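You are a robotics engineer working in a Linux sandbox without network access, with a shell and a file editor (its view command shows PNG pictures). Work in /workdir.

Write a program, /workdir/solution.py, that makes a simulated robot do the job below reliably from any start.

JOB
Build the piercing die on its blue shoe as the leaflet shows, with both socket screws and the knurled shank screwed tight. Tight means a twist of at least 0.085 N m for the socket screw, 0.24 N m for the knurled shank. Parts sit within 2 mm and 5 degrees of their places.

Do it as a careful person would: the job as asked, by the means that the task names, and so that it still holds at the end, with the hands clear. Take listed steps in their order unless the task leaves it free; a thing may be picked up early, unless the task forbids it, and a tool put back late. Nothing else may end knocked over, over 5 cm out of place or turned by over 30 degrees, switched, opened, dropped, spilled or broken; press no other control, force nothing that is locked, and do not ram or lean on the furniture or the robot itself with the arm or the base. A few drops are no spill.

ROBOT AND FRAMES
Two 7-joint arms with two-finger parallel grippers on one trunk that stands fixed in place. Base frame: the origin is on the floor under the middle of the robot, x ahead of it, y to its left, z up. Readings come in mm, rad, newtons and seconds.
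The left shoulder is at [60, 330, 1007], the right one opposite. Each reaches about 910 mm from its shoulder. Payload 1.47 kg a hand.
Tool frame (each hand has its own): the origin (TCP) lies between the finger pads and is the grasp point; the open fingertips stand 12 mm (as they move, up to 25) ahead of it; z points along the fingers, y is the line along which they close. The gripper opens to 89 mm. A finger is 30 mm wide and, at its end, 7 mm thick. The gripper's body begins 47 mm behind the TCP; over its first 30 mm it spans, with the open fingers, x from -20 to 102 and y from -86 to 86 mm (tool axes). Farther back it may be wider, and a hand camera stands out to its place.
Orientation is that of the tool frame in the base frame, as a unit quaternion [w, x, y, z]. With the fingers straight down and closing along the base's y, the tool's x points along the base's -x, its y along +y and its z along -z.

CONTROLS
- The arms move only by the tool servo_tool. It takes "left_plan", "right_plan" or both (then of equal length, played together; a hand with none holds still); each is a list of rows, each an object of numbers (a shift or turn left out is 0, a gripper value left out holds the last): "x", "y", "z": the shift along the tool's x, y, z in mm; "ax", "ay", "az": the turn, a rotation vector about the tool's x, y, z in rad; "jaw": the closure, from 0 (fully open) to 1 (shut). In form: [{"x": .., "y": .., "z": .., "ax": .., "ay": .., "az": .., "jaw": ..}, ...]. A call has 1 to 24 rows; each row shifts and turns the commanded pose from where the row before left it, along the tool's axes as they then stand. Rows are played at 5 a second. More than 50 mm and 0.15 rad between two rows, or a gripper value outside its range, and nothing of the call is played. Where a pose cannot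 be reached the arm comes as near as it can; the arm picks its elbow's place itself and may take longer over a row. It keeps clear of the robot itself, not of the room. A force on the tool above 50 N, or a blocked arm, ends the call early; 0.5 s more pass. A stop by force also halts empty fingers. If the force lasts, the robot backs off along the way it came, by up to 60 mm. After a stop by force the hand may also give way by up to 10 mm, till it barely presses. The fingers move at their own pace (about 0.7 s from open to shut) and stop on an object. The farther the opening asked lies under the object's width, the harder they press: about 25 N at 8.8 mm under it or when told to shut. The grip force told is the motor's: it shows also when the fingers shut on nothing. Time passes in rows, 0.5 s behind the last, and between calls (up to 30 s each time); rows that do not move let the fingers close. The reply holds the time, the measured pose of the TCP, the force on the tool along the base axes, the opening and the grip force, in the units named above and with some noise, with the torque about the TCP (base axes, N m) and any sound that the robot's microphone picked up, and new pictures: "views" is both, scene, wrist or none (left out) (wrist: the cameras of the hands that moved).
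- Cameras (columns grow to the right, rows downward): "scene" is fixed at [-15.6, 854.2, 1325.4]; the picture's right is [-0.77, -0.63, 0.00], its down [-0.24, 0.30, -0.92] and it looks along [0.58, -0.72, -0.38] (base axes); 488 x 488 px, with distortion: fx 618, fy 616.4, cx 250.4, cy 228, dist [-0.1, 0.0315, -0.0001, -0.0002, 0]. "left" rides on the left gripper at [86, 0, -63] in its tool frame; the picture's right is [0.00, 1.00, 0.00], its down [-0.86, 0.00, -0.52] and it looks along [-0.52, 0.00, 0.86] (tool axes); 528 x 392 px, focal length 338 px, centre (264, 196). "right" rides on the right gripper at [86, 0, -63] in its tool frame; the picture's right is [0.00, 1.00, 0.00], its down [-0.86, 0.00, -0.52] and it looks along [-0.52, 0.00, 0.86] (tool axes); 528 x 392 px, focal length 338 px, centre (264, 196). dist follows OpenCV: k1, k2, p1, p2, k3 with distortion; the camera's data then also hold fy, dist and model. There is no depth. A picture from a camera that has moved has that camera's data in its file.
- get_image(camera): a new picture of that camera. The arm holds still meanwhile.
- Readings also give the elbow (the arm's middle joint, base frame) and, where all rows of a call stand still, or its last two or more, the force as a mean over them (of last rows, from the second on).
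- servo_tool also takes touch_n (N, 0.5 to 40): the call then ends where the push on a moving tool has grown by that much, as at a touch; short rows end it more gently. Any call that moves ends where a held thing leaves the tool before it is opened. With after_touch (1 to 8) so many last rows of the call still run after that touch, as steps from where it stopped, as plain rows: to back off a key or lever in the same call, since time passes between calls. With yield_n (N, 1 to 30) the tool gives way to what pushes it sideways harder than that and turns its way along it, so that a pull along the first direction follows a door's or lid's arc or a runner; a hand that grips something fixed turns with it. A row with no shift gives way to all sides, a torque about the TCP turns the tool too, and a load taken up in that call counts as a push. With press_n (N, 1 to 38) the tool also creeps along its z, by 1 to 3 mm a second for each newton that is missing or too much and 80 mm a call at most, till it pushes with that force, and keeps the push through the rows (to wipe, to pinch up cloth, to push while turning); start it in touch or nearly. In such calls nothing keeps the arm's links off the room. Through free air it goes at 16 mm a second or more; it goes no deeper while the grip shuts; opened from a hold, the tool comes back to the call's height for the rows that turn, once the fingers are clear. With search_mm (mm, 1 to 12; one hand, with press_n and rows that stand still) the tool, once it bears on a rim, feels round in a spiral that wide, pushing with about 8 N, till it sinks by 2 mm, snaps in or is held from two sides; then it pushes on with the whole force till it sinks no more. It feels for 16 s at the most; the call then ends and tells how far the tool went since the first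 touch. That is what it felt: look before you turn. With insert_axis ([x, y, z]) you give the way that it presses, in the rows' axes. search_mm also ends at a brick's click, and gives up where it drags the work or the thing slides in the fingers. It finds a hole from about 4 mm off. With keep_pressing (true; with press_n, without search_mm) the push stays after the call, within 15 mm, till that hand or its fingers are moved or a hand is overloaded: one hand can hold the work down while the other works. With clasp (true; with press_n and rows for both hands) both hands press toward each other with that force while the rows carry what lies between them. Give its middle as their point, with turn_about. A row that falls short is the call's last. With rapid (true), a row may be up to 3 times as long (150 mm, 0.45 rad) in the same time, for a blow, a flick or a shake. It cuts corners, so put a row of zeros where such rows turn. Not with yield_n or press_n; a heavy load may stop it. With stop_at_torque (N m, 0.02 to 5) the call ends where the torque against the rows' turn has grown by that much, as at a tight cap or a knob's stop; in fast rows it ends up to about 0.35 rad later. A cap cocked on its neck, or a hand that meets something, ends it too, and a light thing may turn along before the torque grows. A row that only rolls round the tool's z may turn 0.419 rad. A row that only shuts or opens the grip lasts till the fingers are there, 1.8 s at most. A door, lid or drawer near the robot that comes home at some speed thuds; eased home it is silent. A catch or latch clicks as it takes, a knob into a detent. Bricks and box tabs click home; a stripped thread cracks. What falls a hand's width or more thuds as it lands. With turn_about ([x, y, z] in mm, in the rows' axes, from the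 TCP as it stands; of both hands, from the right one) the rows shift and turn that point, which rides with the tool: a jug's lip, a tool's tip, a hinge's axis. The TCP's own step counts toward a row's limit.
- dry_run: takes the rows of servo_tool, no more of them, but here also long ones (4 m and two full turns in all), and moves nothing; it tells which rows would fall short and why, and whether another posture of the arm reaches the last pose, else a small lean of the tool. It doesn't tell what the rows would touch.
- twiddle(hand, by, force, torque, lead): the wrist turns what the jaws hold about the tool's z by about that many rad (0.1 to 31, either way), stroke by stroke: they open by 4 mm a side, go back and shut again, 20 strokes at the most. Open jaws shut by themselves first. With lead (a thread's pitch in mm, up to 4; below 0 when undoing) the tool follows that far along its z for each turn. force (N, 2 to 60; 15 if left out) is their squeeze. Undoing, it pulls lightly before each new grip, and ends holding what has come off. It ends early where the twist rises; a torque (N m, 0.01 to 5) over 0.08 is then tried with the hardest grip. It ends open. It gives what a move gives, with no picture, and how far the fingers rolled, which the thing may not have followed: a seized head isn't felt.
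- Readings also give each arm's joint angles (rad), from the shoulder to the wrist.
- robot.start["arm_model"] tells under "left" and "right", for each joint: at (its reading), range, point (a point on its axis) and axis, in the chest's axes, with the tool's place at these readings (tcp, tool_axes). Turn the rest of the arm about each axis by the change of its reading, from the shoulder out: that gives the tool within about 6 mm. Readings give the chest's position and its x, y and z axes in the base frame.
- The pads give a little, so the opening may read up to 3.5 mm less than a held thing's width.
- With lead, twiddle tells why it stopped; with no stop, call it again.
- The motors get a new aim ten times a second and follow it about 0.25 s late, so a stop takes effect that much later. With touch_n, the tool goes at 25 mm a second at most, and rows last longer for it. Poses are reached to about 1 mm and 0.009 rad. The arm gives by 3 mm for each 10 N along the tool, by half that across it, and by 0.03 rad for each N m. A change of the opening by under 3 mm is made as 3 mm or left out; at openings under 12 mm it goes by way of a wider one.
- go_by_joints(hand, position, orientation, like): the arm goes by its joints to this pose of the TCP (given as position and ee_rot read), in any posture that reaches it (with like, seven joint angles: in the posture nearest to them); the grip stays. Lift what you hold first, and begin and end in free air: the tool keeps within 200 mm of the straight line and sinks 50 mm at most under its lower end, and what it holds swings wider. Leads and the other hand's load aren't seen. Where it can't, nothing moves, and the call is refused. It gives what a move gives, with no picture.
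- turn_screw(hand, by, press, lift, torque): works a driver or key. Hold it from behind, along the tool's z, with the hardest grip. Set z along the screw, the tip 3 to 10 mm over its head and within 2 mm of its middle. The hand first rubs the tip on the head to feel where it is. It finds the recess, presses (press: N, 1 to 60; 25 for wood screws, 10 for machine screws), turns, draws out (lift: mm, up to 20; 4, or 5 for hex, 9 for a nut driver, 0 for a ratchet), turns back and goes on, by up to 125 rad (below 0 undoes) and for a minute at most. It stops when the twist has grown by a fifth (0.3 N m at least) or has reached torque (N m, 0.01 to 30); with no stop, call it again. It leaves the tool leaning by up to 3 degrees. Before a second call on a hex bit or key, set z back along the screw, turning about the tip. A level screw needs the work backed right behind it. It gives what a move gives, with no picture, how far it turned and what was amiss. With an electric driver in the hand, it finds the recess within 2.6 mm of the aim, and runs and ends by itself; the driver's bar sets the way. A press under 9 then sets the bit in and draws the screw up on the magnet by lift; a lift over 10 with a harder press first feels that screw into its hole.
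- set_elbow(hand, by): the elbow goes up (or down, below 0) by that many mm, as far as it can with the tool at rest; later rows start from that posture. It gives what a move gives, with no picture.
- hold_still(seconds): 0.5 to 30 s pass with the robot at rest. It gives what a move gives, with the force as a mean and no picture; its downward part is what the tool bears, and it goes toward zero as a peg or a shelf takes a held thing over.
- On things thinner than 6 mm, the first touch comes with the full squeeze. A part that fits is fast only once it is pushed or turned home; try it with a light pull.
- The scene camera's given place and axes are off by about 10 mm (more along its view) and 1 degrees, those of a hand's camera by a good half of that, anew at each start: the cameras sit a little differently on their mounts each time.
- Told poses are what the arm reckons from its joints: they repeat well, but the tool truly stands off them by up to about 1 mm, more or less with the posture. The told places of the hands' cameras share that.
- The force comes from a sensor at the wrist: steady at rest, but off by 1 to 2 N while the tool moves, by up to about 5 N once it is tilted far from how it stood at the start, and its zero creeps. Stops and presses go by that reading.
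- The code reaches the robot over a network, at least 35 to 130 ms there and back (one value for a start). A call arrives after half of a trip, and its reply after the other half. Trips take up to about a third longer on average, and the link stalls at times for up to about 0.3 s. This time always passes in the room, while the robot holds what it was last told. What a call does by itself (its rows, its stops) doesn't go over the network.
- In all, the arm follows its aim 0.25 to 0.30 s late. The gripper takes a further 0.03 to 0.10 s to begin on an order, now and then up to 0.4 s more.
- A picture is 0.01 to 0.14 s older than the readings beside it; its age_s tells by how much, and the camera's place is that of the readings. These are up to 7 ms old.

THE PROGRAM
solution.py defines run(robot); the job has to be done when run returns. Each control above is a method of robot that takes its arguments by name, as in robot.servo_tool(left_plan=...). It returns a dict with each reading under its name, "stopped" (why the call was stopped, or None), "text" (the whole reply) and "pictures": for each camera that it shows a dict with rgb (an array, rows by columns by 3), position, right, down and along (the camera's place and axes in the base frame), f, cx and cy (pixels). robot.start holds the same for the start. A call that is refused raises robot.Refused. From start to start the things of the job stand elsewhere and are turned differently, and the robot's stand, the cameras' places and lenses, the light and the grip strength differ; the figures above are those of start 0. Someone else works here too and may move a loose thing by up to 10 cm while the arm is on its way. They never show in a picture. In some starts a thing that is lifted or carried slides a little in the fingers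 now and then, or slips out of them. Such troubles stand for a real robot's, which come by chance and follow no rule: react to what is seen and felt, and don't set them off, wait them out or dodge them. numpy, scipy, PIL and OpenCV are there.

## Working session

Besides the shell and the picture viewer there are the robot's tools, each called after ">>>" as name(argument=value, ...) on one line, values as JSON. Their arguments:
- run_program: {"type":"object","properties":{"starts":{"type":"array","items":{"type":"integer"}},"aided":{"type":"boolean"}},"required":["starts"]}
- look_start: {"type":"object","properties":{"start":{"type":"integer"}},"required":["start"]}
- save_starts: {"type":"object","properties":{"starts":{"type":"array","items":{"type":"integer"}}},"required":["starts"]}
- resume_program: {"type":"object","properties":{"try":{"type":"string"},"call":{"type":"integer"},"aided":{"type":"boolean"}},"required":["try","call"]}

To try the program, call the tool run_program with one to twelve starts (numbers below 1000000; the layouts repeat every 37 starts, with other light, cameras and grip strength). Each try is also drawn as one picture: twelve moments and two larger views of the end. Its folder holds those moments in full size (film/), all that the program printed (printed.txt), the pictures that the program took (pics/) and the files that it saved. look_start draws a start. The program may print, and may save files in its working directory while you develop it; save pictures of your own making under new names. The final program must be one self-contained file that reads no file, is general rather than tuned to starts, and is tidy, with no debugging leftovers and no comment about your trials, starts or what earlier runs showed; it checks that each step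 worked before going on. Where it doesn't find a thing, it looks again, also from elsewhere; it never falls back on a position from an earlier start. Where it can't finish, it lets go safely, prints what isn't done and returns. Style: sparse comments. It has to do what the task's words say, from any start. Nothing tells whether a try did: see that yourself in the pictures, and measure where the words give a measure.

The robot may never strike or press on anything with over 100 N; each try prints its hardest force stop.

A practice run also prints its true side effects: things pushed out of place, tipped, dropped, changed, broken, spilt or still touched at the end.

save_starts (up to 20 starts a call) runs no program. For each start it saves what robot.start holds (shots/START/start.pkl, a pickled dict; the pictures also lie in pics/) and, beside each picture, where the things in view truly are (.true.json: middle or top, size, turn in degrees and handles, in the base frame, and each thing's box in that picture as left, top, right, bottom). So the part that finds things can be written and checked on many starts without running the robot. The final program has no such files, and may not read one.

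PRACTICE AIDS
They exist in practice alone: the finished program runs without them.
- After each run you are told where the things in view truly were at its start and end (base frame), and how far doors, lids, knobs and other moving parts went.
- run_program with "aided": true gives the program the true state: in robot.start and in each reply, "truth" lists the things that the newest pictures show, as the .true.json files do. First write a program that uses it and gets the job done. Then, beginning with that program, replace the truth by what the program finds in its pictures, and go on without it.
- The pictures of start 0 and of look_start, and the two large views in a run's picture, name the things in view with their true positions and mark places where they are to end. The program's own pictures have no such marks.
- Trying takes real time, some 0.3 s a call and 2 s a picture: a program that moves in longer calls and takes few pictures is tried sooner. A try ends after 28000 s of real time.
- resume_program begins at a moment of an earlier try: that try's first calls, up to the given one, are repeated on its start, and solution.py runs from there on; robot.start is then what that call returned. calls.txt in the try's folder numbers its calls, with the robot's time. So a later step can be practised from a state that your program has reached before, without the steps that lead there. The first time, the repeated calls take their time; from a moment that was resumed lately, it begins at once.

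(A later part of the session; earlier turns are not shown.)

```bash
cd /workdir/dev; cat src/30_arm.py src/40_bench.py
```

```text
# ---------------------------------------------------------------- arms

OPEN = 88.8


def floats(values):
    return [float(v) for v in values]


def heading_of(R):
    return bearing(np.cross(UP, R[:, 1]))


def hand_hang(R, width):
    """How far the hand hangs below the TCP; the fingertips' corners are rounded."""
    centres, halves = hand_boxes(width)
    lows = centres @ R[2] - halves @ abs(R[2])
    lows[:2] += 2.5 * (abs(R[2, 0]) + abs(R[2, 2]) - math.hypot(R[2, 0], R[2, 2]))
    return -lows.min()


class Chain:
    """An arm's joints. Foretells how the servo, which moves them as little as it can, will follow a path."""

    def __init__(self, start, side):
        model, chest = start["arm_model"][side], np.array(start["chest position"])
        self.zero, self.limits = np.array(model["at"]), np.array(model["range"])
        self.points, self.axes = chest + model["point"], unit(np.array(model["axis"]))
        self.tcp, self.R = chest + model["tcp"], rot(rotvec(np.transpose(model["tool_axes"])))

    def step(self, joints, p, R, wish=np.zeros(7)):
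        """Joints that lie nearer to the pose and follow the wish where they are free to, and the miss so far."""
        turn, shift, points, axes = np.eye(3), np.zeros(3), [], []
        for point, axis, own in zip(self.points, self.axes, rot(self.axes * (joints - self.zero)[:, None])):
            points.append(turn @ point + shift)
            axes.append(turn @ axis)
            turn = turn @ own
            shift = points[-1] - turn @ point
        tcp = turn @ self.tcp + shift
        jacobian = np.hstack([np.cross(axes, tcp - points) / 300, axes]).T
        miss = np.append((p - tcp) / 300, rotvec(R @ self.R.T @ turn.T))
        change = wish + jacobian.T @ np.linalg.solve(jacobian @ jacobian.T + 1e-4 * np.eye(6), miss - jacobian @ wish)
        return joints + change / max(1.0, 3 * abs(change).max()), np.linalg.norm(miss)

    def allows(self, joints, miss):
        return miss < 0.008 and (joints > self.limits[:, 0] + 0.1).all() and (joints < self.limits[:, 1] - 0.1).all()

    def track(self, joints, poses):
        """The joints at the end of a path, or None if it cannot be followed."""
        for (p0, R0), (p1, R1) in zip(poses, poses[1:]):
            turn = rotvec(R0.T @ R1)
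            for t in np.linspace(0, 1, int(np.linalg.norm(p1 - p0) / 20 + np.linalg.norm(turn) / 0.1) + 2)[1:]:
                for _ in range(4):
                    joints, miss = self.step(joints, p0 + (p1 - p0) * t, R0 @ rot(turn * t))
                    if miss < 0.004:
                        break
                if not self.allows(joints, miss):
                    return None
        return joints


class Arm:
    """Moves one arm by absolute poses. `p` and `R` follow the commanded pose, `held` is in the tool frame."""

    def __init__(self, robot, side):
        self.robot, self.side = robot, side
        self.sign = 1 if side == "left" else -1
        self.chain = Chain(robot.start, side)
        self.shoulder = self.chain.points[0]
        self.mount = np.zeros(6)
        self.reply = robot.start
        self.p, self.R = self.pose()
        self.readings = 1
        self.held = None
        self.held_width = 0.0
        self.dropped = None
        self.parked = False

    def read(self, name):
        return np.array(self.reply[f"{self.side}_{name}"], float)

    def pose(self):
        w, x, y, z = self.read("ee_rot")
        return self.read("position"), Rotation.from_quat([x, y, z, w]).as_matrix()

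    @property
    def width(self):
        return float(self.read("width"))

    def load(self, pose=None):
        """The held part in the base frame."""
        p, R = pose or self.pose()
        return self.held.moved(p + R @ self.held.p, R @ self.held.R)

    def hold(self, part):
        p, R = self.pose()
        self.held = part.moved(R.T @ (part.p - p), R.T @ part.R)
        self.held_width = self.width

    def stopped_by(self, words):
        return words in str(self.reply["stopped"])

    def check_grip(self):
        if self.held and (self.stopped_by("left the tool") or self.width < 0.6 * self.held_width):
            self.dropped, self.held = self.load(), None
            raise Trouble(f"the {self.dropped.kind} slipped out of the fingers")

    def radial(self, p):
        return bearing(np.subtract(p, self.shoulder))

    def roll(self, p, R):
        """How far the camera is turned away from the far side, in degrees."""
        return wrap(heading_of(R) - self.radial(p))

    def natural(self, p, R):
        """The joints at a pose with the elbow up and the wrist least twisted, or None if there are none."""
        joints = np.radians([-self.sign * self.radial(p), 25, 0, 105, 0, 45, self.sign * self.roll(p, R)])
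        for k in range(36):
            joints, miss = self.chain.step(joints, p, R, joints * [0, 0, -0.3, 0, -0.3, 0, 0] * (k < 30))
        return joints if self.chain.allows(joints, miss) else None

    def can_follow(self, items, posture=None):
        """Whether the arm will get along a path, and end near the posture if one is given."""
        poses = [(self.p, self.R)] + [item for item in items if isinstance(item, tuple)]
        joints = self.chain.track(self.read("joint angles"), poses)
        return joints is not None and (posture is None or abs(joints - posture)[[2, 4]].max() < 0.9)

    def within_reach(self, p, R, spare):
        """The point, drawn toward the shoulder as far as it takes."""
        p = np.array(p, float)
        for _ in range(80):
            if self.spare_reach(p, R) < spare:
                p[:2] += 5 * unit(self.shoulder - p)[:2]
        return p

    def wrist(self, p, R):
        """The tool's axis level with the wrist, and the wrist's place when the arm is stretched."""
        centre = p - 246.8 * R[:, 2]
        toward = self.shoulder - centre
        return centre, centre + 76 * unit(toward - (toward @ R[:, 2]) * R[:, 2])

    def spare_reach(self, p, R):
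        return 648.8 - np.linalg.norm(self.shoulder - self.wrist(p, R)[1])

    def clearance(self, p, R, width, points):
        """Distance from the hand and the forearm to the nearest of the points that rise above the fingertips."""
        centres, halves = hand_boxes(width)
        points = points[points[:, 2] > p[2] - hand_hang(R, width) - 0.3]
        local = (points - p) @ R
        local = local[(abs(local[:, 0] - 25) < 115) & (abs(local[:, 1]) < 115) & (local[:, 2] < 50)]
        gap = 25.0
        if len(local):
            gap = np.sqrt((np.maximum(abs(local[:, None] - centres) - halves, 0) ** 2).sum(2).min())
        centre, wrist = self.wrist(p, R)
        tall = points[points[:, 2] > wrist[2] - 80]
        for a, b in ((centre, wrist), (wrist, self.shoulder)) if len(tall) else ():
            t = np.clip((tall - a) @ (b - a) / ((b - a) @ (b - a)), 0, 1)
            gap = min(gap, np.linalg.norm(tall - a - t[:, None] * (b - a), axis=1).min() - 52)
        return min(gap, 25.0)

    def hull(self, p, R, width):
        """Points on the hand, its wrist and its load."""
        centres, halves = hand_boxes(width)
        local = (centres[:, None] + np.vstack([CORNERS, CORNERS * [1, 0, 1]]) * halves[:, None]).reshape(-1, 3)
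        points = [local @ R.T + p, circle(*(self.wrist(p, R)[1] - 50 * UP), 40, 30)[:, :3]]
        return np.vstack(points + ([self.load((p, R)).cloud()] if self.held else []))

    def sweep(self, p, R):
        """Poses from the present one to the goal, turning the way that does not wind up the wrist."""
        first, last = (self.radial(q) for q in (self.p, p))
        start, end = first + self.roll(self.p, self.R), last + self.roll(p, R)
        lean = spin(-start) @ self.R
        turn = rotvec(lean.T @ spin(-end) @ R)
        n = math.ceil(max(np.linalg.norm(p - self.p) / (32 if self.held else 45),
                          (math.radians(abs(end - start)) + np.linalg.norm(turn)) / 0.135, 1))
        return [(self.p + (p - self.p) * t, spin(start + (end - start) * t) @ lean @ rot(turn * t))
                for t in np.linspace(0, 1, n + 1)]

    def rows_to(self, p, R, step, turn_step):
        turn = rotvec(self.R.T @ R)
        n = max(1, math.ceil(max(np.linalg.norm(p - self.p) / step, np.linalg.norm(turn) / turn_step)))
        rows = [dict(zip(("x", "y", "z", "ax", "ay", "az"),
                         floats([*((self.R @ rot(turn * i / n)).T @ (p - self.p) / n), *(turn / n)])))
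                for i in range(n)]
        self.p, self.R = np.array(p, float), R
        return rows

    def follow(self, *items, step=46.0, settle=1, look=False, free=True, **options):
        """Plays poses (p, R), openings (a number) and plain rows. Returns whether it got to the end."""
        rows = []
        for item in items:
            if isinstance(item, tuple):
                rows += self.rows_to(np.array(item[0], float), item[1], step, 0.4 if "rapid" in options else 0.14)
            else:
                rows.append(item if isinstance(item, dict) else {"jaw": float(np.clip(1 - item / OPEN, 0, 1))})
        rows += [{}] * settle
        self.parked = False
        for first in range(0, len(rows), 24):
            views = {"views": "wrist"} if look and first + 24 >= len(rows) else {}
            self.reply = self.robot.servo_tool(**{self.side + "_plan": rows[first:first + 24]}, **views, **options)
            short = self.reply["stopped"] or "out of reach" in self.reply["text"]
            if short or "press_n" in options:
                self.resync()
            self.check_grip()
            if short:
                return False
        if free and settle:
            self.readings = min(self.readings + 1, 6)
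            p, R = self.pose()
            self.p = self.p + (p - self.p) / self.readings
            self.R = self.R @ rot(rotvec(self.R.T @ R) / self.readings)
        return True

    def resync(self):
        self.p, self.R = self.pose()
        self.readings = 0

    def go(self, *items, **options):
        if not self.follow(*items, **options):
            raise Trouble(f"the {self.side} arm was stopped on its way")

    def rise(self, by, *items, **options):
        self.go((self.p + UP * by, self.R), *items, **options)

    def approach(self, p, R, point, *first, tolerance=0.45):
        """Goes to a pose and corrects until a point that rides with the tool (given in its frame) is there."""
        self.go(*first, (p, R), step=20)
        for _ in range(3):
            now_p, now_R = self.pose()
            error = (p + R @ point - now_p - now_R @ point) * [1, 1, 0]
            if np.linalg.norm(error) < tolerance:
                break
            self.go((self.p + 0.8 * error, self.R), free=False)

    def let_go(self, opening):
        self.held = None
        self.go(opening, {}, free=False)

    def view(self):
        picture = (self.reply.get("pictures") or {}).get(self.side)
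        if picture is None:
            picture = self.robot.get_image(camera=self.side)["pictures"][self.side]
        return View(picture, self.read("position"), self.width, self.mount)

    def swing(self, p, R, posture):
        """Goes to a pose by the joints. Returns whether that could be done."""
        x, y, z, w = Rotation.from_matrix(R).as_quat()
        try:
            self.reply = self.robot.go_by_joints(hand=self.side, position=floats(p), orientation=floats([w, x, y, z]),
                                                 like=floats(posture))
        except self.robot.Refused as refusal:
            log("refused", refusal)
            return False
        self.parked = False
        self.resync()
        self.check_grip()
        return True


# ---------------------------------------------------------------- the bench

# What stands in the two racks: kind, place on the rack, height of the underside over the bench.
RACKS = {
    "left": [("pillar", -40, 30, 6), ("pillar", 40, 30, 6), ("dowel", -45, -30, 6), ("dowel", 0, -30, 6),
             ("shank", 45, -30, 7.5)],
    "right": [("punch", -45, -30, 6), ("punch", 0, -30, 6), ("screw", 45, -30, 6), ("screw", 45, 30, 6),
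              ("tube", -30, 30, 22), ("key", -30, 30, 6)],
}
REST_HEIGHT = 13.0
ON_BENCH = [("die block", 0, 1), ("stripper", 0, 1), ("punch plate", REST_HEIGHT, 1),
            ("backing plate", REST_HEIGHT, 1), ("spring", 0, 2), ("bush", 0, 2)]
REVERSIBLE = ("dowel", "pillar", "spring", "bush")
FLAT = [3, 3, 0, 0, 0, 0.05]
UPRIGHT = [3, 3, 0, 0, 0, 0]
NEUTRAL = [0.0, 0.3, 0.0, 1.9, 0.0, 0.8, 0.0]


class Bench:
    """Knows where things are, and moves the arms among them."""

    def __init__(self, robot):
        self.robot = robot
        self.left, self.right = self.arms = Arm(robot, "left"), Arm(robot, "right")
        self.z = 740.0
        self.shoe = None
        self.racks, self.rests = {}, {}
        self.loose, self.built = [], []
        self.aim = None
        self.mat = None
        self.headroom = 12.0

    def things(self, *except_for):
        everything = [self.shoe, *self.built, *self.racks.values(), *self.rests.values(), *self.loose]
        return [part for part in everything if part and not any(part is e for e in except_for)]

    def cloud(self, *except_for):
        return np.vstack([part.cloud() for part in self.things(*except_for)])

    def nearer_arm(self, p):
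        return max(self.arms, key=lambda arm: -np.linalg.norm(p - arm.shoulder))

    def way(self, arm, p, R, width=None):
        """Poses that lead up, across and down to the goal, just high enough to clear everything."""
        relief = Relief(self.things(), self.z + (52 if self.racks else 120), 19)
        poses, needs = arm.sweep(np.array(p, float), R), []
        for pose in poses:
            hull = np.vstack([arm.hull(*pose, opening) for opening in {arm.width, width or arm.width}])
            needs.append(pose[0][2] + (relief.height(hull) - hull[:, 2]).max() + self.headroom)
        needs = maximum_filter1d(needs, 3)
        heights = np.minimum(np.maximum.accumulate(needs), np.maximum.accumulate(needs[::-1])[::-1])
        across = [(arm.within_reach([q[0], q[1], max(q[2], height)], turn, 2), turn)
                  for (q, turn), height in zip(poses, heights)]
        return ([across[0], {}] * bool(arm.p[2] < heights[0] - 1) + [width] * (width is not None) + across[1:]
                + [{}, poses[-1]] * bool(np.linalg.norm(across[-1][0] - p) > 0.01))

    def aloft(self, arm, p, R, spare):
        """A point near p from which the arm can swing freely."""
        tallest = max([part.cloud()[:, 2].max() for part in self.things()] + [self.z + 120])
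        hang = p[2] - arm.hull(p, R, arm.width)[:, 2].min()
        return arm.within_reach([p[0], p[1], max(p[2], tallest + 60 + hang)], R, spare)

    def untwist(self, arm, p, R):
        """Swings the arm, high over the bench, to a posture from which it gets to the pose at ease."""
        ways = [self.way(arm, self.aloft(arm, arm.p, arm.R, spare), arm.R) for spare in (20, 70, 120, 170)]
        arm.follow(*next((way for way in ways if arm.can_follow(way)), ways[-1]), step=33)
        via, posture = self.aloft(arm, p, R, 20), arm.natural(p, R)
        if posture is not None:
            posture = arm.chain.track(posture, [(p, R), (via, R)])
        log("untwist", arm.side, arm.read("joint angles"), "->", posture)
        if not arm.swing(via, R, NEUTRAL if posture is None else posture):
            arm.swing([520, 300 * arm.sign, 1020], pointing(0, 20), NEUTRAL)

    def move(self, arm, p, R, width=None, look=False):
        """Takes the hand to a pose over whatever is in between."""
        p = np.array(p, float)
        for attempt in range(3):
            way = self.way(arm, p, R, width)
            if attempt or not arm.can_follow(way, arm.natural(p, R)):
                self.untwist(arm, p, R)
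                way = self.way(arm, p, R, width)
            if arm.follow(*way, step=33 if arm.held else 46, look=look):
                return
            if arm.reply["stopped"]:
                self.headroom = min(self.headroom + 15, 42)
        raise Trouble(f"the {arm.side} arm cannot get there")

    def travel(self, arm, p, R, width=None, look=False):
        self.park(self.right if arm is self.left else self.left)
        self.move(arm, p, R, width, look)

    def park(self, arm):
        if not arm.parked:
            self.move(arm, [540, 410 * arm.sign, 980], pointing(0, 15))
            arm.parked = True

    def glance(self, arm, x, y, height=280, heading=0, tilt=28):
        R = pointing(heading, tilt)
        self.travel(arm, arm.within_reach([x, y, self.z + height], R, 6), R, None if arm.held else OPEN, look=True)
        return arm.view()

    def overview(self, wide=False):
        """Pictures of the whole working area from both hands."""
        places = [(600, 250, 280, 28), (760, 180, 230, 36), (590, 50, 260, 28)]
        if wide:
            places = [(580, 400, 240, 28), (740, 400, 220, 36), (760, 200, 210, 36), (730, 30, 210, 36),
                      (560, 40, 220, 25), (560, 220, 220, 25)]
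        return [self.glance(arm, x, y * arm.sign - 45, height, 0, tilt)
                for arm in self.arms for x, y, height, tilt in places]

    def look_round(self, point):
        """Three pictures of a place from different sides."""
        arm = self.nearer_arm(point)
        heading = arm.radial(point)
        return [self.glance(arm, *(point + spin(heading) @ [ahead, aside, 0])[:2], height, heading, tilt)
                for ahead, aside, height, tilt in ((-50, 70, 160, 33), (-125, 0, 150, 45), (-50, -70, 160, 33))]

    def find(self, kind, views, z, count=1, known=()):
        """Up to `count` upright parts of that kind, other than the known ones."""
        found = []
        for guess in scan(kind, views, z, 3 * count + 6):
            if guess.score < 0.25 or any(k.contains(guess.middle, 2) or k.contains(guess.top, 2) for k in known):
                continue
            part = fit(guess, views, FLAT if guess.shape.slabs else UPRIGHT, others=known)
            if part.score > 0.45 and tint_suits(part, views, self.mat):
                found.append((guess.score + part.score, part))
        chosen = []
        for _, part in sorted(found, key=lambda pair: -pair[0]):
            if len(chosen) < count and not any(c.contains(part.middle, 5) for c in chosen):
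                chosen.append(part)
        return chosen

    def calibrate(self, arm, guess):
        views = []
        x, y = guess.p[:2]
        for dx, dy, height, heading, tilt in ((-30, 30, 175, -25, 30), (-30, 40, 165, -65, 30),
                                              (-50, 10, 160, 10, 18), (-25, 15, 165, -10, 40)):
            views.append(self.glance(arm, x + dx, y + dy * arm.sign, height, heading * arm.sign, tilt))
        start = max((scan("shoe", views[:1], self.z + dz, 1)[0] for dz in (-12, 0, 12)),
                    key=lambda part: part.score - (np.linalg.norm(part.p[:2] - guess.p[:2]) > 30))
        shoe = calibrate(start, views, arm.mount)
        log("calibrate", arm.side, shoe.p, round(shoe.score, 2), arm.mount)
        if shoe.score < 0.6:
            raise Trouble(f"the {arm.side} camera could not be calibrated on the shoe")
        return shoe

    def take_stock(self, views):
        """Adds what the views show and is not yet known. Returns whether everything is known."""
        for rack in self.find("rack", views, self.z, 2 - len(self.racks), self.things()):
            side = "left" if rack.p[1] > self.shoe.p[1] else "right"
            self.racks[side] = rack
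            self.loose += [Part(kind, rack.at(u, v, z), rack.R) for kind, u, v, z in RACKS[side]]
        complete = len(self.racks) == 2
        for kind, z, count in ON_BENCH:
            count -= sum(part.kind == kind for part in self.loose)
            found = self.find(kind, views, self.z + z, count, self.things()) if count else []
            self.loose += found
            complete &= len(found) == count
            if z and found:
                self.rests[kind] = Part("rest", found[0].p - UP * z, found[0].R)
        return complete

    def survey(self):
        for arm in self.arms:
            arm.parked = arm.swing([540, 330 * arm.sign, 1020], pointing(0, 20), NEUTRAL)
        views = self.overview()
        self.mat = bench_colour(views)
        guesses = [part for view in (views[2], views[5]) for dz in (-15, 0, 15)
                   for part in scan("shoe", [view], self.z + dz, 2) if tint_suits(part, [view], self.mat)]
        if not guesses:
            raise Trouble("the shoe was not found")
        guess = max(guesses, key=lambda part: part.score)
        a, b = self.calibrate(self.right, guess), self.calibrate(self.left, guess)
        self.shoe = Part("shoe", (a.p + b.p) / 2, spin(a.yaw + wrap(b.yaw - a.yaw, 180) / 2))
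        self.z = self.shoe.p[2]
        if not self.take_stock(views):
            self.take_stock(self.overview(wide=True))

    def sockets(self, kind):
        """The empty holes into which a part of that kind can drop."""
        places = [Part(kind, rack.at(u, v, z), rack.R) for side, rack in self.racks.items()
                  for other, u, v, z in RACKS[side] if other == kind]
        places += [self.aim] if self.aim and self.aim.kind == kind else []
        return [place for place in places if all(np.linalg.norm(place.p - part.p) > 5 for part in self.loose)]

    def spot(self, kind, views, near, reach):
        """The part of that kind, in any pose, that best suits the views within reach of a point."""
        known = self.things()
        for socket in self.sockets(kind):
            part = fit(socket, views, [1, 1, 1, 0, 0, 0], (3, 2, 1.5), known)
            log("  socket", part.p - socket.p, round(part.score, 2))
            if part.score > 0.55 and np.linalg.norm(part.p - socket.p) < 3 + 3 * (kind in ("screw", "shank")):
                return part.moved([*part.p[:2], socket.p[2]])
        if SHAPES[kind].slabs:
            guesses = [guess for z in (0, 9, 22, 37) for guess in scan(kind, views, self.z + z, 3)]
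        else:
            low, high = np.maximum(near[:2] - reach, [470, -660]), np.minimum(near[:2] + reach, [915, 600])
            guesses = hunt(kind, views, known, Relief(known, self.z), low, high)
        found = []
        for guess in guesses:
            if np.linalg.norm((guess.middle - near)[:2]) > 1.5 * reach:
                continue
            part, turn = guess, 0.1 * bool(guess.shape.slabs)
            for reaches in ((6, 4, 3), (2.5, 1.5, 1.5))[not turn:]:
                part = fit(part, views, [3, 3, 3, 0.1, 0.1, turn], reaches, known, part.R)
            inside = any(other.kind != "rest" and other.contains(part.middle, -2) for other in known)
            if not inside and part.score > 0.35 and tint_suits(part, views, self.mat):
                found.append((guess.score + part.score, part))
            log("  guess", kind, part.middle, part.axis, round(guess.score, 2), round(part.score, 2), inside, tint_suits(part, views, self.mat))
        for view in views: log("spot", kind, view, *[part for _, part in sorted(found, key=lambda pair: -pair[0])[:1]], *known)
        if not found:
            return None
        part = max(found, key=lambda pair: pair[0])[1]
        if kind in REVERSIBLE and part.axis[2] < 0:
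            part = part.flipped()
        if part.lean < (2 if part.shape.slabs else 7) and abs(part.p[2] - self.z) < 2.5:
            part = part.moved([*part.middle[:2], self.z], spin(part.yaw))
            part = fit(part, views, FLAT if part.shape.slabs else UPRIGHT, others=known)
        return part

    def search(self, kind, near):
        """Finds a part that is not where it was: first near that place, then all over the bench."""
        part = self.spot(kind, self.look_round(near), near, 130)
        if part is None:
            part = self.spot(kind, self.overview(wide=True), self.shoe.p, 700)
        if part and np.linalg.norm((part.middle - near)[:2]) > 60:
            part = self.spot(kind, self.look_round(part.middle), part.middle, 50)
        if part is None:
            raise Trouble(f"the {kind} was not found")
        log("found", kind, part.middle, part.axis, round(part.yaw, 1), truth(kind))
        self.loose.insert(0, part)
        return part

    def forget(self, part):
        self.loose = [other for other in self.loose if other is not part]
```

```bash
cd /workdir/dev; cat src/50_job.py
```

```text
# ---------------------------------------------------------------- taking and putting

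class Grip:
    """How a kind of part is held: its width between the fingers; when it stands, how deep they go below its top
    and the tilts to choose from; when it lies, how far from its top they meet it."""

    def __init__(self, width, depth, tilts, lying=None):
        self.width, self.depth, self.tilts, self.lying = width, depth, tilts, lying


GRIPS = {
    "dowel": Grip(8, 21, (25, 32, 40), 6),
    "die block": Grip(48, 12.5, (10, 18, 25, 32)),
    "bush": Grip(16, 8, (8, 14, 20, 28), 2),
    "stripper": Grip(48, 10, (10, 18, 25, 32)),
    "screw": Grip(10, 10, (12, 20, 28, 35), 4),
    "pillar": Grip(18, 40, (25, 32, 40), 42),
    "spring": Grip(26.5, 26, (40, 32, 25), 18),
    "punch plate": Grip(46, 8.7, (26, 32)),
    "punch": Grip(14, 9, (12, 20, 28, 35), 3),
    "backing plate": Grip(46, 6.8, (20, 26, 14)),
    "shank": Grip(25, 26, (25, 32), 12),
}


def grasp_from_top(shape, width, tilt, depth, cross=None):
    """The tool's pose in a part's frame: the axis leaves the fingertips `cross` off their middle,
    and they end `depth` below the top."""
    R, tip = pointing(0, tilt), fingertip(width)
    p = -R @ [-min(9.0, tilt / 2) if cross is None else cross, 0, tip]
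    p[2] = shape.height - depth - (R @ [-12.5, 0, tip - 2.5])[2] + 2.5
    return p, R


def grasp_from_side(shape, width, tilt, beyond, below_top):
    """The tool's pose in a part's frame: the fingertips reach `beyond` the axis and meet it `below_top`."""
    R, tip = pointing(0, tilt), fingertip(width)
    p = np.array([beyond - 2.5 - (R @ [12.5, 0, tip - 2.5])[0], 0, 0])
    heights = np.arange(-60, 40, 0.25)
    axis = (heights[:, None] * UP - p) @ R
    p[2] = shape.height - below_top - heights[(abs(axis[:, 0]) < 15) & (axis[:, 2] < tip) & (axis[:, 2] > -15)].mean()
    return p, R


def grasps(part):
    """Yields a cost, the tool's pose in the part's frame, and the part turned in each way that looks the same."""
    grip = GRIPS[part.kind]
    if part.shape.slabs or part.lean < 30:
        turned = [part.moved(R=part.R @ spin(k)) for k in range(0, 360, 180 if part.shape.slabs else 15)]
        for k, tilt in enumerate(grip.tilts):
            yield 0.7 * k, grasp_from_top(part.shape, grip.width, tilt, grip.depth), turned
        return
    ends = [part, part.flipped()] if part.kind in REVERSIBLE else [part]
    ends = [end.moved(R=aligned(end.axis, -UP)) for end in ends]
    for tilt in (36, 30, 55, 62, 45, 75, 90):
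        for cost, beyond in ((0, grip.width / 2 + 4), (1, grip.width / 2 - 0.9)):
            p, R = grasp_from_side(part.shape, grip.width, tilt, min(beyond, 12), grip.lying)
            for roll in (0, 180):
                yield cost, (p, R @ spin(roll)), ends


class Place:
    """Where a part is to go. It may be turned by any of `turns`, first meets something `entry` above its place,
    and may be let go up to `drop` above it, so that the fingers keep off the surface at height `floor`."""

    def __init__(self, part, turns, floor, entry, drop):
        self.part, self.turns, self.floor, self.entry, self.drop = part, turns, floor, entry, drop


class Hands(Bench):
    def merit(self, arm, p, R, width, points):
        """Rates a pose by its room and its spare reach, also at the height of travel."""
        reach = min(arm.spare_reach(p, R), arm.spare_reach([p[0], p[1], max(p[2] + 30, self.z + 175)], R) + 4)
        wrist = arm.wrist(p, R)[1]
        if (reach < 3 or abs(arm.roll(p, R)) > 150 or p[2] - hand_hang(R, width) < self.z + 0.3
                or min(p[1] * arm.sign, wrist[1] * arm.sign) < -270 or wrist[2] < self.z + 62):
            return min(reach, 0) - 20
        return min(reach / 2, arm.clearance(p, R, width, points) - 0.5, 10) - abs(arm.roll(p, R)) / 120 + 1

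    def seat(self, part):
        built = [self.shoe, *self.built]
        floor = float(Relief([other for other in built if other.shape.slabs], self.z).height(part.p))
        entry = float(Relief(built, self.z).height(np.vstack([part.cloud(), part.p])).max() - part.p[2])
        return Place(part, range(0, 360, 180 if part.shape.slabs else 15), floor, entry, max(entry - 5, 1))

    def free_places(self, part):
        """Places on the bare bench at which a part can be taken anew."""
        relief = Relief(self.things(part), self.z)
        points = np.array([[x, y, self.z] for x in range(560, 680, 20) for y in range(-480, 400, 20)], float)
        for arm in self.arms:
            cost = (np.linalg.norm(points - part.p, axis=1) + np.linalg.norm(points - arm.shoulder, axis=1)) / 15
            p = points[np.argmax(np.minimum(relief.room(points), 70 + part.shape.radius) - cost)]
            if part.shape.slabs or part.kind in ("bush", "spring"):
                yield Place(Part(part.kind, p), range(0, 360, 15), self.z, 0, 12)
            for aside in () if part.shape.slabs else (-35, 0, 35):
                axis = spin(arm.radial(p) + aside) @ [-1, 0, 0]
                bottom = p + UP * part.shape.radius - axis * part.shape.height / 2
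                yield Place(Part(part.kind, bottom, aligned(axis, -UP)), (0,), self.z, 0, 10)

    def taking(self, arm, part, grasp, turned, points):
        width = GRIPS[part.kind].width + 6
        return max(((self.merit(arm, one.at(*grasp[0]), one.R @ grasp[1], width, points), one) for one in turned),
                   key=lambda option: option[0])

    def putting(self, arm, held, place, points):
        """The merit and the tool's pose for putting a held part in its place, and how early it has to be let go."""
        width, options = GRIPS[held.kind].width + 7, []
        for k in place.turns:
            R = spin(k) @ place.part.R @ held.R.T
            p = place.part.p - R @ held.p
            early = max(0.0, place.floor + 1.1 + hand_hang(R, width - 7) - p[2])
            merit = self.merit(arm, p + UP * early, R, width, points) if early <= place.drop else -30
            if arm.held and np.linalg.norm(rotvec(arm.R.T @ R)) < 0.13:
                merit += 1.5
            options.append((merit - early / 8, p, R, early))
        return max(options, key=lambda option: option[0])

    def plan(self, part, places):
        """The best way to take a part and put it in one of the places: arm, grasp, turned part and place."""
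        points = self.cloud(part)
        best = (0, None)
        for cost, grasp, turned in grasps(part):
            held = Part(part.kind, -grasp[1].T @ grasp[0], grasp[1].T)
            for arm in self.arms:
                take, one = self.taking(arm, part, grasp, turned, points)
                for place in places if take > 0 else ():
                    put = self.putting(arm, held, place, points)[0]
                    merit = min(take, put) + 0.1 * (take + put) + 3 - cost + 0.3 * (not arm.parked)
                    if place.entry == 0 and place.part.lean < 1:
                        merit += 8
                    if put > -1 and merit > best[0] and arm.natural(one.at(*grasp[0]), one.R @ grasp[1]) is not None:
                        best = (merit, (arm, grasp, one, place), round(take, 1), round(put, 1))
        log("plan", part.kind, *([best[1][0].side, round(math.degrees(math.acos(-best[1][1][1][2, 2]))), round(heading_of(best[1][2].R @ best[1][1][1])), *best[2:]] if best[1] else ["none"]))
        return best[1]

    def take(self, arm, part, grasp, turned):
        """Looks at a part from close by and picks it up. Returns whether that worked."""
        grip, others = GRIPS[part.kind], self.things(part)
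        standing = part.lean < 30
        clear = grip.depth if standing else grip.width + 4
        self.travel(arm, turned.at(*grasp[0]) + UP * (clear + (40 if part.shape.slabs else 22)), turned.R @ grasp[1],
                    max(grip.width + 22, 34), look=True)
        view, seen = arm.view(), turned
        sigma = FLAT if part.shape.slabs else UPRIGHT if standing else [0.3, 0.3, 0, 0, 0, 0.01]
        for reaches in ((9, 6, 4), (3, 2, 1.5, 1.5))[not standing:]:
            seen = fit(seen, [view], sigma, reaches, others)
        log("seen", part.kind, seen.p - turned.p, round(wrap(seen.yaw - turned.yaw), 2), "score", round(seen.score, 2), view, seen)
        if seen.score < (0.35 if standing else 0.15):
            return False
        p, R = seen.at(*grasp[0]), seen.R @ grasp[1]
        slack = 12 if arm.clearance(p, R, grip.width + 12, self.cloud(part)) > 3 else 6
        arm.approach(p + UP * (clear + 3), R, np.zeros(3), grip.width + slack, tolerance=slack / 8)
        if arm.follow(([*arm.p[:2], p[2]], arm.R), step=8, touch_n=7) or arm.p[2] < p[2] + 2:
            arm.go(0, {}, free=False)
            log("shut", arm.width, arm.read("grasp_force"), arm.read("ft_force"), arm.pose()[0] - p)
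            if abs(arm.width - grip.width) < 2.5:
                arm.hold(seen)
                arm.held.p[1], arm.held.R = 0, grasp[1].T
                self.forget(part)
                arm.go((arm.p + (seen.axis if standing else UP) * 24, arm.R), step=8, settle=0)
                return True
            arm.let_go(max(arm.width + 6, grip.width + slack))
        return False

    def check_hold(self, arm, view):
        """Corrects the held part's pose for any sliding in the fingers."""
        p, R = arm.pose()
        axes = aligned(UP, np.cross(UP, R[:, 1]))
        load = seen = arm.load()
        tips = load.kind != "bush"
        for slide, reaches in ((5, (9, 6, 4, 3)), (1, (2, 1.5, 1.5))):
            seen = fit(seen, [view], [0.3 * tips, 0, slide, 0, 0.04 * tips, 0], reaches, axes=axes,
                       pivot=p + R @ [-5, 0, 17])
        log("inhand", axes.T @ (seen.p - load.p), np.degrees(rotvec(axes.T @ seen.R @ load.R.T @ axes))[1], round(seen.score, 2), view, seen)
        if seen.score > 0.4:
            arm.hold(seen)

    def check_die(self, arm, view):
        """Moves the die, with all that belongs to it, to where this hand's camera sees it."""
        hidden = self.loose + ([arm.load()] if arm.held else [])
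        for reaches in ((5, 3, 2, 1.5, 1.5), (16, 12, 8, 5, 3, 2, 1.5)):
            shoe = fit(self.shoe, [view], [2, 2, 1, 0, 0, 0.01], reaches, hidden, riders=self.built)
            log("die", shoe.p - self.shoe.p, round(shoe.yaw - self.shoe.yaw, 2), "score", round(shoe.score, 2), view, shoe)
            if shoe.score > 0.55:
                old, turn = self.shoe.p, shoe.R @ self.shoe.R.T
                for part in {self.shoe, self.aim, *self.built}:
                    part.p, part.R = np.array([*shoe.p[:2], old[2]]) + turn @ (part.p - old), turn @ part.R
                return

    def set_down(self, arm, place):
        """Puts the held part on the bare bench."""
        _, p, R, early = self.putting(arm, arm.held, place, self.cloud())
        self.travel(arm, p + UP * (early + 14), R)
        arm.follow((p + UP * (early or -1), R), step=5, touch_n=5, free=False)
        arm.dropped = arm.load()
        arm.let_go(arm.width + 12)
        arm.rise(40, step=15)

    def insert(self, arm, place, proud=0.0):
        """Lowers the held part into its seat, where it may stay `proud`, and lets go.

        Returns how far it was left to drop.
        """
        seat, points = place.part, self.cloud()
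        _, p, R, _ = self.putting(arm, arm.held, place, points)
        self.travel(arm, p + UP * (place.entry + 22), R, look=True)
        view = arm.view()
        self.check_hold(arm, view)
        self.check_die(arm, view)
        merit, p, R, early = self.putting(arm, arm.held, place, points)
        if merit < -5:
            raise Trouble(f"the {seat.kind} is held badly")
        arm.approach(p + UP * (place.entry + 3), R, arm.held.p)
        log("above", arm.load().p - seat.p, "entry", round(place.entry, 1), "early", round(early, 1))
        lowest = arm.p - UP * (place.entry + 3 - (early if early > 1 else -3))
        arm.follow((lowest, arm.R), step=6, touch_n=9, free=False)
        log("down", arm.load().p - seat.p, arm.read("ft_force"))
        allowed = seat.p[2] + max(early, proud) + 2.5
        if arm.load().p[2] > allowed:
            arm.follow({}, {}, press_n=14, search_mm=4, insert_axis=floats(-arm.R[2]), settle=0)
            log("search", arm.load().p - seat.p, arm.read("ft_force"))
        if arm.load().p[2] > allowed:
            arm.rise(seat.p[2] + place.entry + 8 - arm.load().p[2], step=10)
            raise Trouble(f"the {seat.kind} does not go in")
        left = arm.load().p[2] - seat.p[2]
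        arm.let_go(arm.width + 7)
        return left

    def press_home(self, arm, seat, above):
        """Pushes a part down with the shut fingertips. Returns how far its top then stands proud."""
        R = pointing(heading_of(arm.R), max(12.0, math.degrees(math.acos(-arm.R[2, 2]))))
        p = seat.top + UP * 2.5 - R @ [-12.5, 0, fingertip(0) - 2.5]
        arm.go((np.array([*arm.p[:2], p[2] + above + 5]), arm.R), 0, (p + UP * (above + 5), R), {}, step=15)
        arm.follow((arm.p - UP * (above + 10), arm.R), step=4, touch_n=7, free=False)
        log("pressed", arm.pose()[0] - p, arm.read("ft_force"))
        if arm.pose()[0][2] > p[2] + 1.5:
            arm.follow({}, {}, press_n=14, search_mm=2, insert_axis=floats(-arm.R[2]), settle=0)
            log("wiggled", arm.pose()[0] - p, arm.read("ft_force"))
        return arm.pose()[0][2] - p[2]

    def sits(self, arm, seat):
        """Backs away and looks whether a part stands in its seat."""
        arm.rise(max(seat.top[2] + 18 + hand_hang(arm.R, arm.width) - arm.p[2], 5), step=15, settle=0)
        arm.go(max(GRIPS[seat.kind].width + 22, 44), look=True)
        view = arm.view()
        seen = fit(seat, [view], [0.5, 0.5, 3, 0, 0, 0], (6, 4, 2.5, 1.5), self.things())
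        log("sits", seen.p - seat.p, round(seen.score, 2), truth(seat.kind), view, seen)
        return seen.score > 0.25

    def stroke_range(self, arm, part, grasp, points):
        """How far to either side of the radial a hand can swing round a part, in degrees."""
        half = 0
        while half < 90:
            for heading in arm.radial(part.p) + np.array([-1, 1]) * (half + 7.5):
                p, R = part.p + spin(heading) @ grasp[0], spin(heading) @ grasp[1]
                if (arm.spare_reach(p + UP * 40, R) < 3
                        or arm.clearance(p, R, GRIPS[part.kind].width + 7, points) < 1):
                    return half
            half += 7.5
        return half

    def tighten(self, part, depth, tilts, torque):
        """Screws a part down with the fingers until three strokes in a row end at the torque."""
        width, points = GRIPS[part.kind].width, self.cloud(part)
        options = [(self.stroke_range(arm, part, grasp, points), arm, grasp) for arm in self.arms
                   for grasp in (grasp_from_top(part.shape, width, tilt, depth, -0.6 * tilt) for tilt in tilts)]
        half, arm, grasp = max(options, key=lambda option: option[0])
        log("strokes", arm.side, half, round(math.degrees(math.acos(-grasp[1][2, 2]))))
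        if half < 15:
            raise Trouble(f"there is no room to turn the {part.kind}")

        def arc(first, last, step, lift=0.0):
            turns = [spin(arm.radial(part.p) + a) for a in np.linspace(first, last, int(abs(last - first) / step) + 2)]
            return [(part.p + turn @ grasp[0] + UP * lift, turn @ grasp[1]) for turn in turns]

        self.travel(arm, *arc(0, 0, 1, depth + 26)[0], width + 24, look=True)
        self.check_die(arm, arm.view())
        arm.go(width + 8, *arc(0, half, 7.5, depth + 16), settle=0)
        if not arm.follow(arc(half, half, 1)[0], step=8, touch_n=7):
            raise Trouble(f"the fingers met something beside the {part.kind}")
        stops = 0
        for _ in range(int(10 * 180 / half) + 3):
            pace = {} if stops else {"rapid": True}
            arm.follow(0, *arc(half, -half, 7.6 if stops else 15)[1:], free=False, settle=0, stop_at_torque=torque,
                       **pace)
            log("stroke", arm.width, arm.read("ft_force"), round(wrap(heading_of(arm.R) - arm.radial(part.p))), truth(part.kind))
            if not arm.stopped_by("left the tool") and abs(arm.width - width) > 2.5:
                arm.let_go(width + 8)
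                raise Trouble(f"the {part.kind} is not between the fingers")
            stops = stops + 1 if arm.stopped_by("torque grew") else 0
            if stops == 3:
                dev_torque(arm, arc, half, width, torque, part.kind)
                arm.let_go(width + 7)
                arm.rise(depth + 15, step=15, settle=0)
                return
            arm.go(width + 7, {}, *arc(wrap(heading_of(arm.R) - arm.radial(part.p)), half, 20)[1:], rapid=True)
        raise Trouble(f"the {part.kind} does not get tight")
```

```bash
cd /workdir/dev; cat src/60_tow.py src/70_job.py; cat mock.py; cat t12.py
```

```text
# ---------------------------------------------------------------- the long plates

HOLE, PLATE_END, BAR = 85.0, 105.0, 63.0


def hook_pose(point, heading):
    """The pose at which the shut fingertips' corner hangs in the pillar hole that opens at the point."""
    R = pointing(heading, 45)
    return point - UP * 6.4 - R @ [-15, 0, fingertip(0)], R


def underside(bar, u):
    """The height of a plate's underside at u along it, while the rest's outer bar is at `bar` along it."""
    return REST_HEIGHT * (PLATE_END - u) / (PLATE_END - bar) if bar > -PLATE_END else 0.0


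class Towing(Hands):
    """The long plates lie beyond the reach of a grasp, so they are first drawn to the free bench beside the racks
    with a fingertip in a pillar hole. `end` is 1 for the outer hole and -1 for the inner one, which pushes."""

    def bar(self, plate):
        """Where along the plate the outer bar of its rest is."""
        rest = self.rests.get(plate.kind)
        if rest is None or plate.middle[2] - plate.shape.height / 2 < self.z + 2.5:
            return -2 * PLATE_END
        return BAR + (rest.p - plate.p)[:2] @ unit(plate.R[:2, 0])

    def trails(self, plate, end):
        """Yields paths of the hole, each with the plate's directions along it for two ways of trailing."""
        side = np.sign(plate.R[1, 0])
        s = np.arange(0, 430 if end > 0 else 150, 10.0)
        shapes = (product((-45, -28, -14, 0, 10, 20, 32), (50, 110, 170, 230), (0, 30, 60)) if end > 0
                  else product((-8, 0, 8), [999], [0]))
        for veer, run, bend in shapes:
            angles = np.radians(plate.yaw + side * ((bend + veer) * np.clip((s - run) / 90, 0, 1) - veer))
            steps = 10 * np.stack([np.cos(angles), np.sin(angles), 0 * s], 1)
            path = plate.at(HOLE * end, 0, 0) * [1, 1, 0] + np.cumsum(steps, 0) - steps[0]
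            along = [np.tile(unit(plate.R[:, 0] * [1, 1, 0]), (2, 1))]
            for step in steps[1:]:
                along.append(unit(along[-1] * [[130], [190]] + end * step))
            yield path, np.array(along)

    def best_drag(self, arm, plate, source, end):
        """The margin, the poses of the hook and the plate's last pose for the best way to drag it."""
        rest = self.rests.get(plate.kind)
        relief, points = Relief(self.things(source, rest), self.z), self.cloud(source)
        outline = rectangle(210, 46, 0, 3, 8)[:, :3]
        first_bar, back, options = self.bar(plate), max(925, plate.cloud()[:, 0].max() + 12), []
        for path, along in self.trails(plate, end):
            middles = path[:, None] - end * HOLE * along
            rim = (middles[:, :, None] + along[:, :, None] * outline[:, :1]
                   + np.cross(UP, along)[:, :, None] * outline[:, 1:2])
            room = np.min([relief.room(rim), back - rim[..., 0], 610 - abs(rim[..., 1] - self.shoe.p[1])], (0, 2, 3))
            room = np.minimum.accumulate(np.maximum(room, 10 - 5 * np.arange(len(path))))
            bars = first_bar - np.cumsum([0, *(np.diff(middles[:, 0], axis=0) * along[1:, 0]).sum(1)])
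            for n in range(3, len(path), 3 if end > 0 else 2):
                if room[n] > 1 and (bars[n] < -135 if end > 0 else bars[n] > -88 and abs(bars[n]) > 12):
                    last = plate.moved(middles[n].mean(0) + UP * self.z, spin(bearing(along[n].sum(0))))
                    if end < 0:
                        last.p[2] += underside(min(bars[n], 0), 0)
                        last.R = last.R @ rot([0, (bars[n] < 0) * REST_HEIGHT / (PLATE_END - bars[n]), 0])
                    margin = min(room[n], 10)
                    if end > 0:
                        margin = min(margin, max(self.taking(arm, last, grasp, turned, points)[0] - cost
                                                 for cost, grasp, turned in grasps(last)))
                    bonus = min(room[n], 25) / 8 - n / 12 - 1.5 * np.linalg.norm(unit(path[1] - path[0]) - along[0, 0])
                    options.append((margin, bonus, path[:n + 1], bars[:n + 1], last))
        best = (-np.inf, -np.inf, None, None)
        for margin, bonus, path, bars, last in sorted(options, key=lambda option: -option[0] - option[1])[:24]:
            if margin + bonus <= best[0] + best[1] or best[0] > 9:
                break
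            # The hook tips the plate off the bar before it would tip by itself.
            tipped = np.clip(((38 if end > 0 else -10) - bars) / 25, 0, 1)
            heights = [REST_HEIGHT + share * (underside(min(bar, 13), HOLE * end) - REST_HEIGHT)
                       for bar, share in zip(bars, tipped)]
            holes = path + UP * (self.z + plate.shape.height + np.array(heights))[:, None]
            holes[0] = plate.at(HOLE * end, 0, plate.shape.height)
            ways = [[hook_pose(hole, arm.radial(holes[0]) + aside) for hole in holes] for aside in range(-60, 61, 12)]
            hand, poses = max(((min(self.merit(arm, *pose, 0, points) for pose in way[::3] + way[-1:]), way)
                               for way in ways), key=lambda option: option[0])
            margin = min(margin, hand)
            if end < 0 and margin > 0 and margin + bonus > best[0] + best[1]:
                margin = min(margin, self.best_drag(arm, last, source, 1)[0])
            if margin + bonus > best[0] + best[1]:
                best = (margin, bonus, poses, last)
        return best[0], best[2], best[3]

    def tow(self, plate):
        """Drags a plate once toward where it can be grasped, and finds it again."""
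        arm = self.nearer_arm(plate.p)
        outward = plate if plate.R[1, 0] * arm.sign > 0 else plate.moved(R=plate.R @ spin(180))
        end, (margin, poses, last) = 1, self.best_drag(arm, outward, plate, 1)
        if margin < 7:
            push = self.best_drag(arm, outward, plate, -1)
            if push[0] > margin + 1:
                end, (margin, poses, last) = -1, push
        if margin < 0:
            raise Trouble(f"the {plate.kind} cannot be brought within reach")
        log("tow", plate.kind, end, round(margin, 1), len(poses), round(heading_of(poses[0][1])), last.p, round(last.yaw))
        p, R = poses[0]
        self.travel(arm, p + UP * 55, R, OPEN, look=True)
        view, seen = arm.view(), outward
        for reaches in ((9, 6, 4), (3, 2, 1.5, 1.5)):
            seen = fit(seen, [view], FLAT, reaches, self.things(plate))
        shift = seen.at(HOLE * end, 0, 0) - outward.at(HOLE * end, 0, 0)
        log("hole", shift, round(seen.score, 2), view, seen)
        near = plate.middle
        if seen.score > 0.35:
            arm.go(0, {}, {}, (p + shift + UP * 13, R), step=20)
            arm.follow((p + shift - UP * 5, R), step=3, touch_n=4, free=False)
            log("hooked", arm.pose()[0] - p - shift, arm.read("ft_force"))
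            if arm.pose()[0][2] < p[2] + 3.5:
                shift = arm.pose()[0] - p
                done = arm.follow(*[(q + shift, R) for q, _ in poses[1:]], touch_n=20, free=False)
                log("dragged", done, arm.pose()[0] - poses[-1][0], arm.read("ft_force"))
                near = last.middle + (arm.p - poses[-1][0]) * [1, 1, 0]
            arm.rise(30, step=8)
        self.forget(plate)
        return self.search(plate.kind, near)

    def bring_within_reach(self, kind):
        plate = self.locate(kind)
        for _ in range(5):
            points = self.cloud(plate)
            if max(self.taking(arm, plate, grasp, turned, points)[0]
                   for arm in self.arms for _, grasp, turned in grasps(plate)) > 2:
                return plate
            plate = self.tow(plate)
        raise Trouble(f"the {kind} cannot be brought within reach")

    def locate(self, kind):
        """A loose part of that kind."""
        for arm in self.arms:
            if arm.dropped:
                part, arm.dropped = arm.dropped, None
                self.search(part.kind, part.middle)
        return next((part for part in self.loose if part.kind == kind), None) or self.search(kind, self.shoe.top)


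# ---------------------------------------------------------------- the job

# The leaflet's steps: kind, and each seat as a place on the shoe and a height over its underside.
STEPS = [
    ("dowel", [(-46, -12, 6), (46, 12, 6)]),
    ("die block", [(0, 0, 22)]),
    ("bush", [(-19, 0, 22), (19, 0, 22)]),
    ("stripper", [(0, 0, 37)]),
    ("screw", [(-46, 12, 17), (46, -12, 17)]),
    ("pillar", [(-85, 0, 6), (85, 0, 6)]),
    ("spring", [(-85, 0, 22), (85, 0, 22)]),
    ("punch plate", [(0, 0, 72)]),
    ("punch", [(-19, 0, 44), (19, 0, 44)]),
    ("backing plate", [(0, 0, 82)]),
    ("shank", [(0, 0, 75)]),
]
# Threaded parts: how proud they stand at first, the fingers' depth and tilts, and the torque in N m.
THREADS = {"screw": (4.5, 4.9, (10, 14), 0.13), "shank": (7.5, 22, (3, 7, 12), 0.34)}
LONG_PLATES = ("punch plate", "backing plate")


class Job(Towing):
    def fetch(self, place):
        """Gets a part for the place into a hand; one that lies awkwardly is first put down elsewhere."""
        kind = place.part.kind
        for _ in range(6):
            part = self.bring_within_reach(kind) if kind in LONG_PLATES else self.locate(kind)
            if np.linalg.norm(part.p - place.part.p) < 3 and part.lean < 3:
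                self.forget(part)
                return None
            plan = self.plan(part, [place]) or self.plan(part, list(self.free_places(part)))
            if plan is None:
                raise Trouble(f"there is no room to take the {kind}")
            arm, grasp, turned, goal = plan
            if not self.take(arm, part, grasp, turned):
                self.forget(part)
                self.search(kind, part.middle)
            elif goal is place:
                return arm
            else:
                self.set_down(arm, goal)
        raise Trouble(f"the {kind} could not be taken")

    def install(self, seat):
        dev_save(self)
        self.aim, place = seat, self.seat(seat)
        proud = THREADS.get(seat.kind, [0.0])[0]
        for _ in range(4):
            try:
                arm = next((arm for arm in self.arms if arm.held), None) or self.fetch(place)
                if arm:
                    left = self.insert(arm, place, proud)
                    if seat.kind in ("bush", "punch"):
                        self.press_home(arm, seat, left)
                    self.sits(arm, seat)
                self.built.append(seat)
                return
            except Trouble as trouble:
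                log("TROUBLE", trouble)
                last = trouble
        raise last

    def build(self):
        if not dev_load(self):
            self.survey()
            if dev(self): return
            self.bring_within_reach("backing plate")
        for kind, seats in STEPS:
            if sum(p.kind == kind for p in self.built) == len(seats): continue
            for local in seats[sum(p.kind == kind for p in self.built):]:
                self.install(Part(kind, self.shoe.at(*local), self.shoe.R))
            for part in self.built[-len(seats):] if kind in THREADS else ():
                self.tighten(part, *THREADS[kind][1:])


def run(robot):
    job = Job(robot)
    try:
        job.build()
    except Trouble as trouble:
        print("Not done:", trouble)
    for arm in job.arms:
        job.park(arm)
from core import *
from lay import things, racks
import pickle
NAMES={'die block':'die block','stripper bridge':'stripper','punch plate':'punch plate','backing plate':'backing plate','die spring':'spring','die bush':'bush'}
class R0:
    start=pickle.load(open('/workdir/shots/0/start.pkl','rb'))
def job(s):
    J=Job(R0); D=things(s); K=racks(D)
    J.shoe=Part('shoe',[710,-50,740],spin(-90))
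    for side,k in(('left','L'),('right','R')):
        r=Part('rack',[*K[k][:2],740],spin(K[k][2])); J.racks[side]=r
        J.loose+=[Part(kind,r.at(u,v,z),r.R) for kind,u,v,z in RACKS[side]]
    for n,k in NAMES.items():
        for p in D.get(n,[]):
            z=13 if 'plate' in k else 0
            J.loose.append(Part(k,[p[0],p[1],740+z],spin(p[2])))
            if z: J.rests[k]=Part('rest',[p[0],p[1],740],spin(p[2]))
    return J
import mock, core, time
from mock import *
G=core.__dict__
MSG=[]
def _log(*a):
    if a[0] in('plan','strokes','TROUBLE','tow','untwist') and VERB: print('  ',*[x for x in a if not isinstance(x,(Part,View))])
    if a[0]=='plan' and len(a)>5 and min(a[-2:])<4: MSG.append(f'{a[1]} {a[-2]:.0f} {a[-1]:.0f}')
G['log']=_log
def _fit(part,*a,**k):
    r=part.moved(); r.score=0.8; return r
G['fit']=_fit
class Bot:
    def __init__(s,J):
        s.q={}; s.sw=0; s.J=J; s.t=0; s.n=0; s.pose={}; s.w={'left':88.8,'right':88.8}; s.str=0
        for a in J.arms:
            s.pose[a.side]=(np.array([540,410.*a.sign,980]),pointing(0,15)); a.robot=s; s.q[a.side]=a.natural(*s.pose[a.side])
        for a in J.arms: a.reply=s.reply(); a.resync(); a.parked=True
    def reply(s,stopped=None):
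        r={'stopped':stopped,'text':'','t':s.t}
        for k,(p,R) in s.pose.items():
            x,y,z,w=Rotation.from_matrix(R).as_quat()
            r.update({k+'_joint angles':s.q[k],k+'_position':p,k+'_ee_rot':[w,x,y,z],k+'_width':s.w[k],k+'_ft_force':[0,0,0],k+'_torque':[0,0,1.0*bool(stopped)],k+'_grasp_force':0})
        return r
    def servo_tool(s,left_plan=None,right_plan=None,**o):
        side='left' if left_plan else 'right'; rows=left_plan or right_plan; assert 1<=len(rows)<=24
        arm=getattr(s.J,side); p,R=s.pose[side]; s.n+=1; s.t+=0.65; k=3 if o.get('rapid') else 1
        fr=sys._getframe(1); names=[]
        while fr: names.append(fr.f_code.co_name); fr=fr.f_back
        pts=s.J.cloud() if 'travel' in names or 'park' in names else None
        for row in rows:
            d=np.array([row.get(c,0) for c in('x','y','z')]); t=np.array([row.get(c,0) for c in('ax','ay','az')])
            assert np.linalg.norm(d)<=50*k and np.linalg.norm(t)<=0.15*k,row
            q=arm.chain.track(s.q[side],[(p,R),(p+R@d,R@rot(t))])
            if q is None:
                MSG.append(f'SHORT {s.kind} {names[2:5]}'); s.pose[side]=(p,R); r=s.reply(); r['text']='out of reach'; return r
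            s.q[side]=q
            p=p+R@d; R=R@rot(t); s.t+=max(0.2,np.linalg.norm(d)/25 if 'touch_n' in o else 0)
            if 'jaw' in row:
                s.w[side]=88.8*(1-row['jaw']); s.t+=0.3
                if row['jaw']==1 and('take' in names or 'tighten' in names): s.w[side]=GRIPS[s.kind].width
            if arm.spare_reach(p,R)<0: MSG.append(f'reach {s.kind} {names[2:4]} {arm.spare_reach(p,R):.0f}')
            if abs(arm.roll(p,R))>165: MSG.append(f'roll {s.kind}')
            if pts is not None and np.linalg.norm((R@d)[:2])>1:
                c=arm.clearance(p,R,s.w[side],pts)
                if c<8: MSG.append(f'clear {s.kind} {c:.0f}')
        s.pose[side]=(p,R); stop=None
        if 'stop_at_torque' in o:
            s.str+=1
            if s.str%14 in(0,12,13): stop='torque grew'
        if 'tow' in names and o.get('touch_n')==4: s.pose[side]=(p+UP*5,R); stop='touch'
        return s.reply(stop)
def _gbj(s,hand,position,orientation,like):
    arm=getattr(s.J,hand); w,x,y,z=orientation; R=Rotation.from_quat([x,y,z,w]).as_matrix(); q=np.array(like); p=np.array(position)
    for _ in range(40): q,m=arm.chain.step(q,p,R)
    if m>0.005: MSG.append('swing miss')
    s.q[hand]=q; s.pose[hand]=(p,R); s.t+=3; s.n+=1; s.sw+=1; return s.reply()
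Bot.go_by_joints=_gbj
Arm.view=lambda s:None
def _search(s,kind,near):
    s.look_round(near); s.loose.insert(0,s.next); return s.next
Bench.search=_search
_bd=Towing.best_drag
_tow=Towing.tow
def tow(s,plate):
    arm=s.nearer_arm(plate.p); outward = plate if plate.R[1, 0] * arm.sign > 0 else plate.moved(R=plate.R @ spin(180))
    m,_,last=s.best_drag(arm,outward,plate,1)
    if m<7:
        push=s.best_drag(arm,outward,plate,-1)
        if push[0]>m+1: last=push[2]
    s.next=last; return _tow(s,plate)
Towing.tow=tow
Job.survey=lambda s:None
_inst=Job.install
def inst(s,seat): s.robot.kind=seat.kind; _inst(s,seat)
Job.install=inst
if __name__=='__main__':
  S=eval(sys.argv[1]); VERB=len(S)==1
  for s in S:
    J=job(s); B=J.robot=Bot(J); B.kind='tow'; MSG.clear(); t=time.time()
    for k,n in(('spring',2),('bush',2)):
        while sum(p.kind==k for p in J.loose)<n: J.loose.append(Part(k,[540+30*len(J.loose)%90,-420+(k=='bush')*40,740])); MSG.append('added')
    if not any(p.kind=='shank' for p in J.loose): print('?')
    try: J.build()
    except Trouble as e: MSG.append('FAIL '+str(e))
    print(s,'t=%.0f n=%d sw=%d cpu %.0f'%(B.t,B.n,B.sw,time.time()-t),list(dict.fromkeys(MSG))[:9],flush=True)
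```

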